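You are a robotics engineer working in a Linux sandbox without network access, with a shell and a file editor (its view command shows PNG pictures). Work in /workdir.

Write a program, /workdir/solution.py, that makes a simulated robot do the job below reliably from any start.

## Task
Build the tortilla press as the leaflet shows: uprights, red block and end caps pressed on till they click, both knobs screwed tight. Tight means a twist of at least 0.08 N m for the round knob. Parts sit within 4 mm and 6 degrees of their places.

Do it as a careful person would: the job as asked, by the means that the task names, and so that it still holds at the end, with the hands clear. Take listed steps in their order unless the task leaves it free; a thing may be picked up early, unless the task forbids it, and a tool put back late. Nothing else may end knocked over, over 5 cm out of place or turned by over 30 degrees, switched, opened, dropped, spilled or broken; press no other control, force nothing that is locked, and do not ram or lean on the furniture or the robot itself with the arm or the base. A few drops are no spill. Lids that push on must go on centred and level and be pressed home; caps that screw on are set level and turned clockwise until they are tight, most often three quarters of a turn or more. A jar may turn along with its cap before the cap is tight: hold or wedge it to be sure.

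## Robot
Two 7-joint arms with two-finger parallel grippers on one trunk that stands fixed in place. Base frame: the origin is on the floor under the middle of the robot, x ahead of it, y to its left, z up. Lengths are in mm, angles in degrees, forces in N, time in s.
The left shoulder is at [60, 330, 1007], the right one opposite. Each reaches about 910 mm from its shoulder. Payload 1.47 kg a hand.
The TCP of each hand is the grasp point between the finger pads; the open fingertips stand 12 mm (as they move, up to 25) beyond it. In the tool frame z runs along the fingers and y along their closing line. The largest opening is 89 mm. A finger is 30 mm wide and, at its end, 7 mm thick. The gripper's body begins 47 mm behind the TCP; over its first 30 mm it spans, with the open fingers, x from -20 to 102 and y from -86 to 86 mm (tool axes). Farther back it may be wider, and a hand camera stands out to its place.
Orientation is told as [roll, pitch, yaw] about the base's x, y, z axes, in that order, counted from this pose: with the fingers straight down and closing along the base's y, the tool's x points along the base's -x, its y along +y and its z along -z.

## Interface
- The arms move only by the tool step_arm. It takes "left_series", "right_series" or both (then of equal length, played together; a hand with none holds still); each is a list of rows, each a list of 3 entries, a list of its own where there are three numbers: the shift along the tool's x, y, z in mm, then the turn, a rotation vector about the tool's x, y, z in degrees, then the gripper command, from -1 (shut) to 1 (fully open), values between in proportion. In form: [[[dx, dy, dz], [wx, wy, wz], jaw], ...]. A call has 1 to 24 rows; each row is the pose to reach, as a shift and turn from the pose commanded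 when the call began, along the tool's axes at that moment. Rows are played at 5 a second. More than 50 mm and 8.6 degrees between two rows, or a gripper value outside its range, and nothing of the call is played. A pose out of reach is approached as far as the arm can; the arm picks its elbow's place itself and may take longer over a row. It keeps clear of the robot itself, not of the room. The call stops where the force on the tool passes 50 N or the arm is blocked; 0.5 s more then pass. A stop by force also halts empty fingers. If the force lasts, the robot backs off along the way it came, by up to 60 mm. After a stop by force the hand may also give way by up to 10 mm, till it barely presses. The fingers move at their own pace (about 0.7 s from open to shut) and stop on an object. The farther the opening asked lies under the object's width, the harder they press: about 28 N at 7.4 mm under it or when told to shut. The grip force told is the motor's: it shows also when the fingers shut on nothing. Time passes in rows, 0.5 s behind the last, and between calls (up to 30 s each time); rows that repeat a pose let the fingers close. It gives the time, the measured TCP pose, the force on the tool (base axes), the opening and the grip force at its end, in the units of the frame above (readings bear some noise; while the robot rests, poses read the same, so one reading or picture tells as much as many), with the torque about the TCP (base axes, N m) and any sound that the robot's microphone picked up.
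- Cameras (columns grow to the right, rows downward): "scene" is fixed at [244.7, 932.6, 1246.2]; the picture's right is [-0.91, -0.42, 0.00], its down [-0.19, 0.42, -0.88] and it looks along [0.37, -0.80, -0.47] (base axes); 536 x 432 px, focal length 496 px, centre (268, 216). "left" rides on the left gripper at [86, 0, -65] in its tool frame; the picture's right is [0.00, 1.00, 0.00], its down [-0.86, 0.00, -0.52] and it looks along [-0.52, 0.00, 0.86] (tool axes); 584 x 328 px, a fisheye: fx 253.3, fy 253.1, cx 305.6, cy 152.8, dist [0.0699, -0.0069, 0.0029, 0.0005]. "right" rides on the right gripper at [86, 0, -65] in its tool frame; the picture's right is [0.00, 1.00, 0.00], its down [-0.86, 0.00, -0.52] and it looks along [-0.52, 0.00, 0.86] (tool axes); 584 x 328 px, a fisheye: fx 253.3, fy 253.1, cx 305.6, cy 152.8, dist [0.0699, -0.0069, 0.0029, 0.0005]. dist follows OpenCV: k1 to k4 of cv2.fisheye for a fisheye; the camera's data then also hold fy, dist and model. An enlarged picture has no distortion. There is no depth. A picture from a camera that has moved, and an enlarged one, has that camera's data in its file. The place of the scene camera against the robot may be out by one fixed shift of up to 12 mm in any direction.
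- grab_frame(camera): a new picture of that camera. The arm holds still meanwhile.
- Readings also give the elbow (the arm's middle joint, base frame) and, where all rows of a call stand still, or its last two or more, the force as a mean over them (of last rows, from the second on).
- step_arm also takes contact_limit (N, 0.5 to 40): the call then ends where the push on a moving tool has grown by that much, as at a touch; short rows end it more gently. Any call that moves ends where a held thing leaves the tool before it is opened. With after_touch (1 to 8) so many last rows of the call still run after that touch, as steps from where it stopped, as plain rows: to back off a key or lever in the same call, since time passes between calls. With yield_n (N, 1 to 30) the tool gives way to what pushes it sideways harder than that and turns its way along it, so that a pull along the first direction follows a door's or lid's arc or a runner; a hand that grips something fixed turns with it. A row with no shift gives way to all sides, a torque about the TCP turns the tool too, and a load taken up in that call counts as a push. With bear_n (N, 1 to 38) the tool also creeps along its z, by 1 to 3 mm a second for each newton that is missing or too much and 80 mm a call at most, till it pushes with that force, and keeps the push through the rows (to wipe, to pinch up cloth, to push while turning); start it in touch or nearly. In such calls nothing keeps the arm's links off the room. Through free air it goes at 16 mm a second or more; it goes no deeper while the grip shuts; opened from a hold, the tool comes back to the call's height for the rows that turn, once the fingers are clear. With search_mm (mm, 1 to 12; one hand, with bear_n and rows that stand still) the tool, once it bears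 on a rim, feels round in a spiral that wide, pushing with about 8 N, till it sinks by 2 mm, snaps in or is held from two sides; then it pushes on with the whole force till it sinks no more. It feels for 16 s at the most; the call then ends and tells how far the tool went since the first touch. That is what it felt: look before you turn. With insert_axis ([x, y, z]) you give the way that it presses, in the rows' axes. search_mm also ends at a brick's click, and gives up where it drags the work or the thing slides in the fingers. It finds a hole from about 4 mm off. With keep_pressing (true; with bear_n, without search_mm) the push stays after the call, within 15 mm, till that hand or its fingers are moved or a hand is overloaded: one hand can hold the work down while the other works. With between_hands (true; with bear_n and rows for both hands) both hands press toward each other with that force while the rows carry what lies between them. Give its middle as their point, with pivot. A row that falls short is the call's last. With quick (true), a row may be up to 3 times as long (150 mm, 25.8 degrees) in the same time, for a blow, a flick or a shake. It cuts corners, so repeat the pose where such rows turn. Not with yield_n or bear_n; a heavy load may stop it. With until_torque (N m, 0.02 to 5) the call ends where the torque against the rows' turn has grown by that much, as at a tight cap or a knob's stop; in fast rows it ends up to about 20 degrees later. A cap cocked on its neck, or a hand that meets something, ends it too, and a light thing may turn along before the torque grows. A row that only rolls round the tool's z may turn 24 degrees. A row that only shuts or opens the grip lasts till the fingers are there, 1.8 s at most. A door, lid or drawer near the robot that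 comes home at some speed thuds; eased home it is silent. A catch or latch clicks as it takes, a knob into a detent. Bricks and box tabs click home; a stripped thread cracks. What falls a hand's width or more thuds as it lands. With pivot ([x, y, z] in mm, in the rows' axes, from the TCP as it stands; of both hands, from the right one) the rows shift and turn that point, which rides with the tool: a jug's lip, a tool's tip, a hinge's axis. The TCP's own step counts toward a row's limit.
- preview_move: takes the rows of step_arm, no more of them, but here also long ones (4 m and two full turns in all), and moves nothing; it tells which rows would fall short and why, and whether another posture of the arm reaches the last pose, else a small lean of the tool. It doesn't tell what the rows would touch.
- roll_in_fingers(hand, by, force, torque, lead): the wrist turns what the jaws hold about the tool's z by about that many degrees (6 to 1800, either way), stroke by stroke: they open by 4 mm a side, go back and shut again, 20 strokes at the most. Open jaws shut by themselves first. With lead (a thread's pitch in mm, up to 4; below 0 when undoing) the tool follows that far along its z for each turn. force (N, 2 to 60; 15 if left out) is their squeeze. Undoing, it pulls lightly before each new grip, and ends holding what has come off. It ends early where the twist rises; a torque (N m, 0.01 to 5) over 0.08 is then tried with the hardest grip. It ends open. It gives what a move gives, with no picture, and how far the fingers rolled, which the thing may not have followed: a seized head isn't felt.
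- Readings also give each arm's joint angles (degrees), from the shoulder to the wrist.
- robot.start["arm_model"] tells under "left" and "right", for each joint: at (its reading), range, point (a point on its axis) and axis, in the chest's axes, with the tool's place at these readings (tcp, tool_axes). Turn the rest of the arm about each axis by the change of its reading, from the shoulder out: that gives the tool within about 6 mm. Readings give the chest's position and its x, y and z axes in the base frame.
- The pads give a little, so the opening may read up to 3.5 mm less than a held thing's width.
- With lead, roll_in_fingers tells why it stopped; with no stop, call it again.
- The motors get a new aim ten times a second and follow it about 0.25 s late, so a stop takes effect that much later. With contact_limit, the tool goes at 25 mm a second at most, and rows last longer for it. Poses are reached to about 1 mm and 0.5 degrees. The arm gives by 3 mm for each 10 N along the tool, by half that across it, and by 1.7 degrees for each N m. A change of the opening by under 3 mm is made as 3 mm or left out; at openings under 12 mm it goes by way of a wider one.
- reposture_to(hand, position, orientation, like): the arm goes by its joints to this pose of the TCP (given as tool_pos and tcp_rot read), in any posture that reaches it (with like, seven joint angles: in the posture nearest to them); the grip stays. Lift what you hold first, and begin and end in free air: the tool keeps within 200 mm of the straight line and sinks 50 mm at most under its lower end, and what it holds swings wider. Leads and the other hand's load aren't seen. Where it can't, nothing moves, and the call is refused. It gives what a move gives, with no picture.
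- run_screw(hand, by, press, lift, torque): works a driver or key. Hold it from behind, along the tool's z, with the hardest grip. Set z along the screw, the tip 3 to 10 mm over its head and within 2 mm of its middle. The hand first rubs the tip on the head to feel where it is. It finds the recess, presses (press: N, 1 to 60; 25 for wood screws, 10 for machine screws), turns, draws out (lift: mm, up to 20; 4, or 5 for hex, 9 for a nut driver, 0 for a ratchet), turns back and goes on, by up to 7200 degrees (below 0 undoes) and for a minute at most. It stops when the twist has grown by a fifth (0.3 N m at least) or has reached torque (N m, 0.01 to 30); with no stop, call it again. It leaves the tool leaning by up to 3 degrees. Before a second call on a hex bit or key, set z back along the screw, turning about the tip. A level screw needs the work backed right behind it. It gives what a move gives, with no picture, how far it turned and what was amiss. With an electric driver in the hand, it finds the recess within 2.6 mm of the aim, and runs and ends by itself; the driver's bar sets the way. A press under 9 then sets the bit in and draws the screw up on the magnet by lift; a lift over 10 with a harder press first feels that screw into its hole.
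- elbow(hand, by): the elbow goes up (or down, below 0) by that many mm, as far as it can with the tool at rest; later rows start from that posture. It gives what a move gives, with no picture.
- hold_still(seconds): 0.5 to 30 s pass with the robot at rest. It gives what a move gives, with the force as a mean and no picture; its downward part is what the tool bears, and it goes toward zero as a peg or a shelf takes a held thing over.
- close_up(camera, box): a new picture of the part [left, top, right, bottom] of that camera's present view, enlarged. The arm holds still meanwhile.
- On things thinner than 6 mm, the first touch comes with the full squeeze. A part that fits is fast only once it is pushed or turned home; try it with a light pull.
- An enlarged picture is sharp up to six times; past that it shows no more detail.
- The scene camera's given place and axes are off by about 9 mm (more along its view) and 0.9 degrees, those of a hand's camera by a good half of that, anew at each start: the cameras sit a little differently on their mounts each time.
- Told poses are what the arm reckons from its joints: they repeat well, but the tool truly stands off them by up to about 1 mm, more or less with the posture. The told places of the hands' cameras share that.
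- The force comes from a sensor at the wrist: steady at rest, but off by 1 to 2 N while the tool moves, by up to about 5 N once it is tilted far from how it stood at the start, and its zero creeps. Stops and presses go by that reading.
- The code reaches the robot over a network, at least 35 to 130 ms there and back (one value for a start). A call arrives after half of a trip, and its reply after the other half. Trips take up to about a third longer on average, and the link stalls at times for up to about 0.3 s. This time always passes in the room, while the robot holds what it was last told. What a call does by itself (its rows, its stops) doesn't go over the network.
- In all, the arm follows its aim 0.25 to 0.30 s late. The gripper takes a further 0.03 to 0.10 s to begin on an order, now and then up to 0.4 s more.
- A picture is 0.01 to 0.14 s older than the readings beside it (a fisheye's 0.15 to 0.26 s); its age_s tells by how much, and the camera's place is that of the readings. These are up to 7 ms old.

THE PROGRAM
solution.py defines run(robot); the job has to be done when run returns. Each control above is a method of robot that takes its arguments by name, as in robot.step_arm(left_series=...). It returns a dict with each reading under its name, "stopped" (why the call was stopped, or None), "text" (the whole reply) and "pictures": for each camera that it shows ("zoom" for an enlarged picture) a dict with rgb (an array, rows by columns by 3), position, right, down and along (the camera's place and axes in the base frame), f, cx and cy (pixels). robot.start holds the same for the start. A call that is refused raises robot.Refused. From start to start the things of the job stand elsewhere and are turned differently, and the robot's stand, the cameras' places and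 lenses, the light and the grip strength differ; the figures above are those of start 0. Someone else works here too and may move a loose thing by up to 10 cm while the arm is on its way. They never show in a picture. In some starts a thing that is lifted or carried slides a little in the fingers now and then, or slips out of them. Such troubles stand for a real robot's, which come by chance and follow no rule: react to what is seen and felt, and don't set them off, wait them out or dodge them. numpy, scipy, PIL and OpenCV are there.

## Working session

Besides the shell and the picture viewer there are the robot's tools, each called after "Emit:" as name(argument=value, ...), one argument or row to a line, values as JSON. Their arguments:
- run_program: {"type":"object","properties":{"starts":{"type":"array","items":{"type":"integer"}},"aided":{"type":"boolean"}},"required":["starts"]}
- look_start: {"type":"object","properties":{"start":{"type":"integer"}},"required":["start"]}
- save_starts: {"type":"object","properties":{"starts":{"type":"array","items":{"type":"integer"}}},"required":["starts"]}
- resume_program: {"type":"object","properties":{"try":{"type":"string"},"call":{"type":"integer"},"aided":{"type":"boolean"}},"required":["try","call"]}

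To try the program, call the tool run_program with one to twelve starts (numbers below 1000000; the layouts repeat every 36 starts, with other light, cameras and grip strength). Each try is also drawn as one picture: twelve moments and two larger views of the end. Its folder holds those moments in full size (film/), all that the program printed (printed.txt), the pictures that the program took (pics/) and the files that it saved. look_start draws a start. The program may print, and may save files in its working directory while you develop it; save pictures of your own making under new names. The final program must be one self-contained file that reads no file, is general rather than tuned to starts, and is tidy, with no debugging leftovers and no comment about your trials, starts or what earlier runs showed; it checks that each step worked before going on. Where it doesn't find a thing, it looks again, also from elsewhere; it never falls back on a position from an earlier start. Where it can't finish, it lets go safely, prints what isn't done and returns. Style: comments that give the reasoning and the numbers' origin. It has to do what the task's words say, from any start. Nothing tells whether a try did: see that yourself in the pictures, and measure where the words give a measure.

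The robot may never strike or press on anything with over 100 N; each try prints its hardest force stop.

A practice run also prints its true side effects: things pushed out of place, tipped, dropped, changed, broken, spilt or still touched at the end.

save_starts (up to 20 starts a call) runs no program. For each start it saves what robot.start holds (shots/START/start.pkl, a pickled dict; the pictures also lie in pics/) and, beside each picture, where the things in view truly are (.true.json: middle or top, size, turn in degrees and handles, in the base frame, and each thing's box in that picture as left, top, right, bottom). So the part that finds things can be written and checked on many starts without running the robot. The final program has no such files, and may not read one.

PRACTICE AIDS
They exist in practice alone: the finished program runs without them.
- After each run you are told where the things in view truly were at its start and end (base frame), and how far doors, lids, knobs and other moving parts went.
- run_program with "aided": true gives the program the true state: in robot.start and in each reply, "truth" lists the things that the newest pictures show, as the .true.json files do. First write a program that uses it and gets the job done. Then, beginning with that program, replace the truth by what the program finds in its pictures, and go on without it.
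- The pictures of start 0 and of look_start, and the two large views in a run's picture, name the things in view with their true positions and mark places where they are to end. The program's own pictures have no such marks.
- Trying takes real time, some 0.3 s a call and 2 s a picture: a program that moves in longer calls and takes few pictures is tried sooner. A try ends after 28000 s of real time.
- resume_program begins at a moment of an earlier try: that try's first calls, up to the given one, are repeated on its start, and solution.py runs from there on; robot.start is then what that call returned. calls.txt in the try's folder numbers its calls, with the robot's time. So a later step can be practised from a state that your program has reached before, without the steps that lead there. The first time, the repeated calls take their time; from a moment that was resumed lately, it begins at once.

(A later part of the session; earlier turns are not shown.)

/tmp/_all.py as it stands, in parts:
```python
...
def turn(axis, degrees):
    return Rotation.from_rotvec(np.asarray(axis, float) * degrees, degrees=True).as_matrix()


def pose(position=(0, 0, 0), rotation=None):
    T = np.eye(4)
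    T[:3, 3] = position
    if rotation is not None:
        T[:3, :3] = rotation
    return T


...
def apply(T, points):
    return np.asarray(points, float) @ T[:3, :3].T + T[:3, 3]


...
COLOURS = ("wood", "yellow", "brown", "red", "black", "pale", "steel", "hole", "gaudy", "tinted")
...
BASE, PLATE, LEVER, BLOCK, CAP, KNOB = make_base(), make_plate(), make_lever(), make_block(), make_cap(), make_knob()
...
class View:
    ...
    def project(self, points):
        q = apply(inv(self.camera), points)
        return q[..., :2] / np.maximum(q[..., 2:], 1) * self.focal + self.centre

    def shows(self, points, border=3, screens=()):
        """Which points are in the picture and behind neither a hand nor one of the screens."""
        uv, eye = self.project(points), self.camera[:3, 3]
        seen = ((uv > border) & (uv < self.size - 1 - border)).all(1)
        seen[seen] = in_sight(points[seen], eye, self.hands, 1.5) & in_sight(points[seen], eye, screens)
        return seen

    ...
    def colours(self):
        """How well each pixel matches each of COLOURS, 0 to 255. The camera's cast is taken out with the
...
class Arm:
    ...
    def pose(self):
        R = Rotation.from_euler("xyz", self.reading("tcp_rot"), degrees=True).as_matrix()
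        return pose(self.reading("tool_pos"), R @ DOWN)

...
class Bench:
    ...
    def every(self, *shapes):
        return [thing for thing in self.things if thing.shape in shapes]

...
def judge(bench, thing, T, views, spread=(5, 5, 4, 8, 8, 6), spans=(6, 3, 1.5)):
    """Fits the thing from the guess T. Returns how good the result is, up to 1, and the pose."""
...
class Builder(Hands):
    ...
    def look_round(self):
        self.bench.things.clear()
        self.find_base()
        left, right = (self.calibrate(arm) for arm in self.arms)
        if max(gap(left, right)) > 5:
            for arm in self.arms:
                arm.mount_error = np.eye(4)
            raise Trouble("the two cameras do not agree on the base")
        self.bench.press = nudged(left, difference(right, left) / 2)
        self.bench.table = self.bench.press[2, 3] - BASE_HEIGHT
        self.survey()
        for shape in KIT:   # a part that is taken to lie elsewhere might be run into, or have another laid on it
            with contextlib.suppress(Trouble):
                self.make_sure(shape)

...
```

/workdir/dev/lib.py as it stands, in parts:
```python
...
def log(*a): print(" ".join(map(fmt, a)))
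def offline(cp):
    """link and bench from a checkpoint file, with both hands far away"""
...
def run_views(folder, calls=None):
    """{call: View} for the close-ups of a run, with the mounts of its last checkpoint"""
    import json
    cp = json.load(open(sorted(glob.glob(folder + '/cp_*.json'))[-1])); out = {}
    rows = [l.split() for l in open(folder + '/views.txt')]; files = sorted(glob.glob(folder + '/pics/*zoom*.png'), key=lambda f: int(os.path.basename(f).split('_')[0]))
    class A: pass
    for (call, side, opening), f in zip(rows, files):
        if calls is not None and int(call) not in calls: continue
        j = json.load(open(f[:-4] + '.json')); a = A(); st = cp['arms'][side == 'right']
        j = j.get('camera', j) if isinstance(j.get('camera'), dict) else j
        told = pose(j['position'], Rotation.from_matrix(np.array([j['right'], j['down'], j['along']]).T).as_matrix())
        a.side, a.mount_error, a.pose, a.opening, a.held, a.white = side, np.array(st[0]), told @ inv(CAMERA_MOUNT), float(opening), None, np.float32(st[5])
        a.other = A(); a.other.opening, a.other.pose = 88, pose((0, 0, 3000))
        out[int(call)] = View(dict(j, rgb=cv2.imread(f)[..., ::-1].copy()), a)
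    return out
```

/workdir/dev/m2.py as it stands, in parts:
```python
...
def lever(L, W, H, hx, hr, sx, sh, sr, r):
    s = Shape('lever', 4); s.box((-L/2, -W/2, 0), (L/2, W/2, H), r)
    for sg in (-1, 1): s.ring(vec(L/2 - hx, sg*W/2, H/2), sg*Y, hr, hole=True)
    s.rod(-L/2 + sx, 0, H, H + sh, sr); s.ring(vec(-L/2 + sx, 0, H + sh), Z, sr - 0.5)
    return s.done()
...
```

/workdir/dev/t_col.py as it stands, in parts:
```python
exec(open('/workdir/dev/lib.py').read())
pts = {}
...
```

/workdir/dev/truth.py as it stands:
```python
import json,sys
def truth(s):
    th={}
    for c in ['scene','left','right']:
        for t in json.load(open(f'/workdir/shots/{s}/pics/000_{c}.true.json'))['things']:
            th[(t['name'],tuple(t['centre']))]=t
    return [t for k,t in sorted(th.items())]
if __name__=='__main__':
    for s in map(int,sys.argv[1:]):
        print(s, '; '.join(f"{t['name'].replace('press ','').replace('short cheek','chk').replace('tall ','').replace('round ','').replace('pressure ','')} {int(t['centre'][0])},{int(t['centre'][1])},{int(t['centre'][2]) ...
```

```bash
cd /workdir; cat runs/03[1568]_*/log.txt runs/04[12]_*/log.txt | grep "^TROUBLE" | grep -o "the [a-z ]\{3,10\} slipped\|the [a-z ]\{3,10\} is not where it was\|did not close on.*\|met something.*\|stopped on its way.\{0,60\}" | sed 's/^the .* the /the /' | sort | uniq -c | sort -rn; cat runs/039_*/printed.txt runs/040_*/printed.txt runs/043_*/printed.txt | grep -o "the [a-z ]\{3,10\} slipped" | sed 's/^the .* the /the /'| sort | uniq -c
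cat > /tmp/t4.py <<'E'
exec(open('/workdir/dev/lib.py').read())
os.chdir('/tmp')
for F in sorted(glob.glob('/workdir/runs/042_start*')):
    link,bench=offline(glob.glob(F+'/cp_*finding_the_kit.json')[0]); lever,=bench.every(LEVER)
    ovs=[int(f.split('ov_')[1].split('_')[0]) for f in glob.glob(F+'/ov_*inspect_lever.jpg')]
    calls=[int(l.split()[0]) for l in open(F+'/views.txt')]; k=calls.index(min(ovs))
    n=int([l for l in open(F+'/log.txt') if l.startswith('inspect lever')][0].split()[2])
    V=list(run_views(F,calls[k-n+1:k+1]).values())
    def steel(T):
        P=apply(T,np.array([(-110.3+x,y,13+z) for x in (-1.5,0,1.5) for y in (-1.5,0,1.5) for z in (6,9,11)]))
        out=[]
        for v in V:
            s=v.shows(P); u,w=np.round(v.project(P[s])).astype(int).T
            out.append(round(v.colours[w,u,COLOURS.index('steel')].mean()/255,2) if s.mean()>.5 else None)
        return out
    flip=lever.T@pose(rotation=turn(X,180))
    print(F[-8:],n,'up %.2f'%judge(bench,lever,lever.T,V)[0],'down %.2f'%judge(bench,lever,flip,V)[0],steel(lever.T),'elsewhere',steel(lever.T@pose((25,0,0))))
E
python3 /tmp/t4.py
```

```text
     13 the lever is not where it was
     13 did not close on the post
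      7 the cap is not where it was
      5 the short pin is not where it was
      5 the knob slipped
      5 the cheek slipped
      4 the post slipped
      4 the long pin is not where it was
      3 the lever slipped
      3 met something on the way to the post
      3 did not close on the plate
      3 did not close on the cheek
      2 the press is not where it was
      2 the block is not where it was
      1 the plate is not where it was
      1 the knob is not where it was
      1 the cap slipped
      1 met something on the way to the cheek
      1 the cap slipped
      1 the cheek slipped
      1 the lever slipped
      1 the plate slipped
start106 2 up 0.77 down 0.36 [np.float64(0.85), np.float64(0.74)] elsewhere [np.float64(0.0), np.float64(0.0)]
_start60 2 up 0.77 down 0.30 [np.float64(1.0), np.float64(0.92)] elsewhere [np.float64(0.0), np.float64(0.0)]
_start61 2 up 0.81 down 0.38 [np.float64(1.0), np.float64(0.93)] elsewhere [np.float64(0.0), np.float64(0.0)]
_start62 2 up 0.78 down 0.41 [np.float64(1.0), np.float64(0.83)] elsewhere [np.float64(0.0), np.float64(0.0)]
_start73 2 up 0.73 down 0.70 [np.float64(1.0), np.float64(0.95)] elsewhere [np.float64(0.0), np.float64(0.0)]
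_start78 2 up 0.81 down 0.78 [np.float64(0.97), np.float64(0.96)] elsewhere [np.float64(0.0), np.float64(0.0)]
_start90 2 up 0.76 down 0.72 [np.float64(1.0), np.float64(0.99)] elsewhere [np.float64(0.0), np.float64(0.0)]
_start94 2 up 0.74 down 0.74 [np.float64(0.86), np.float64(0.96)] elsewhere [np.float64(0.0), np.float64(0.0)]
```

```bash
cd /workdir; grep -B2 -A3 "TROUBLE the lever is not where it was" runs/03[1568]_*/log.txt runs/04[12]_*/log.txt | grep "pick fit\|inspect lever" | cut -c1-150 | head -30; grep -n "def seen_spots" -A8 src/b_shape.py; grep -n "def hides" -A24 src/b_shape.py
```

```text
runs/031_start4/log.txt-  pick fit 0.42 [3.3 -0.1 -0.7 -0.3 1.9 0.7]
runs/031_start4/log.txt-inspect lever 2 0.84 [503.3 -433.7 759.6][28.6 0 -18.6] (2.56 4.76)
runs/031_start9/log.txt-  pick fit 0.30 [0.4 0.7 0 -4.4 -0.7 -0.1]
runs/031_start9/log.txt-inspect lever 2 0.84 [606.9 -494.9 762][-3.8 -3.7 130.6] (58.14 16.89)
runs/036_start45/log.txt-  pick fit 0.28 [-3 2.3 0 -4.1 -1.1 0.1]
runs/036_start45/log.txt-inspect lever 2 0.79 [649.5 -470.1 762][-3 -4.6 116.2] (9.51 3.30)
runs/041_start62/log.txt-  pick fit 0.36 [-0.4 1.2 -2.7 -1.1 1.2 -0.6]
runs/041_start62/log.txt-inspect lever 2 0.77 [698.9 -465.7 761.8][-2.2 -3.8 48.5] (10.63 3.28)
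107:    def seen_spots(self, eye):
108-        facing = (self.spots[:, 5:] * unit(eye - self.spots[:, :3])).sum(1) > 0.3
109-        return self.spots[facing & ~self.hides(self.spots[:, :3], eye, -0.9)]
110-
111-    def edges(self, eye):
112-        """The edge samples that an eye sees: points, directions, weights, kinds and second normals."""
113-        s = self.samples
114-        axis, along, n1, n2, radius = s[:, :3], s[:, 3:6], s[:, 6:9], s[:, 9:12], s[:, 12:13]
115-        sight = unit(eye - axis)
88:    def hides(self, points, eye, grow):
89-        """Which points have some of the shape, grown by so many mm, between them and the eye."""
90-        ray = eye - points
91-        ray = np.where(np.abs(ray) < 1e-9, 1e-9, ray)
92-        hidden = np.zeros(len(points), bool)
93-        for low, high in self.boxes:
94-            t0, t1 = (low - grow - points) / ray, (high + grow - points) / ray
95-            hidden |= np.maximum(np.minimum(t0, t1).max(1), 0) < np.minimum(np.maximum(t0, t1).min(1), 1)
96-        for centre, radius, half in self.rods:
97-            d = points - centre
98-            a = (ray[:, :2] ** 2).sum(1)
99-            nearest = -(d[:, :2] * ray[:, :2]).sum(1) / a
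100-            square = nearest ** 2 - ((d[:, :2] ** 2).sum(1) - (radius + grow) ** 2) / a
101-            chord = np.sqrt(np.maximum(square, 0))
102-            t0, t1 = (-half - grow - d[:, 2]) / ray[:, 2], (half + grow - d[:, 2]) / ray[:, 2]
103-            enter = np.maximum(np.maximum(nearest - chord, np.minimum(t0, t1)), 0)
104-            hidden |= (square > 0) & (enter < np.minimum(np.minimum(nearest + chord, np.maximum(t0, t1)), 1))
105-        return hidden
106-
107-    def seen_spots(self, eye):
108-        facing = (self.spots[:, 5:] * unit(eye - self.spots[:, :3])).sum(1) > 0.3
109-        return self.spots[facing & ~self.hides(self.spots[:, :3], eye, -0.9)]
110-
111-    def edges(self, eye):
112-        """The edge samples that an eye sees: points, directions, weights, kinds and second normals."""
```

```bash
cd /workdir; ls; ls src dev | head -100; wc -l src/*
```

```text
dev
pics
runs
shots
solution.py
src
start0
dev:
build.py
cp_0245_k26.json
debug.py
ed.py
ends.py
final_039.py
final_040.py
final_041pre.py
final_042pre.py
final_043.py
leaf0.png
leaf1.png
lg
lib.py
lib0.py
lint.py
low_rep.py
m1.py
m2.py
m3.py
m4.py
m5.py
measure.py
mont.py
pics.py
sheet.py
src_035
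src_036
src_039
src_040
src_042
st.py
t_apart.py
t_base.py
t_cal.py
t_col.py
t_find.py
t_fing.py
t_fing2.py
t_k26.py
t_k26b.py
t_k62.py
t_knobroom.py
t_plan.py
t_replay.py
t_smoke.py
t_survey.py
truth.py
wrap.py
x1.py
x10.py
x11.py
x12.py
x2.py
x3.py
x4.py
x5.py
x9.py

src:
a_geom.py
b_shape.py
c_parts.py
d_vision.py
e_arm.py
f_bench.py
g_plan.py
h_find.py
i_hands.py
j_base.py
k_job.py
   100 src/a_geom.py
   125 src/b_shape.py
   251 src/c_parts.py
   233 src/d_vision.py
   265 src/e_arm.py
   196 src/f_bench.py
   310 src/g_plan.py
   289 src/h_find.py
   687 src/i_hands.py
    99 src/j_base.py
   285 src/k_job.py
  2840 total
```

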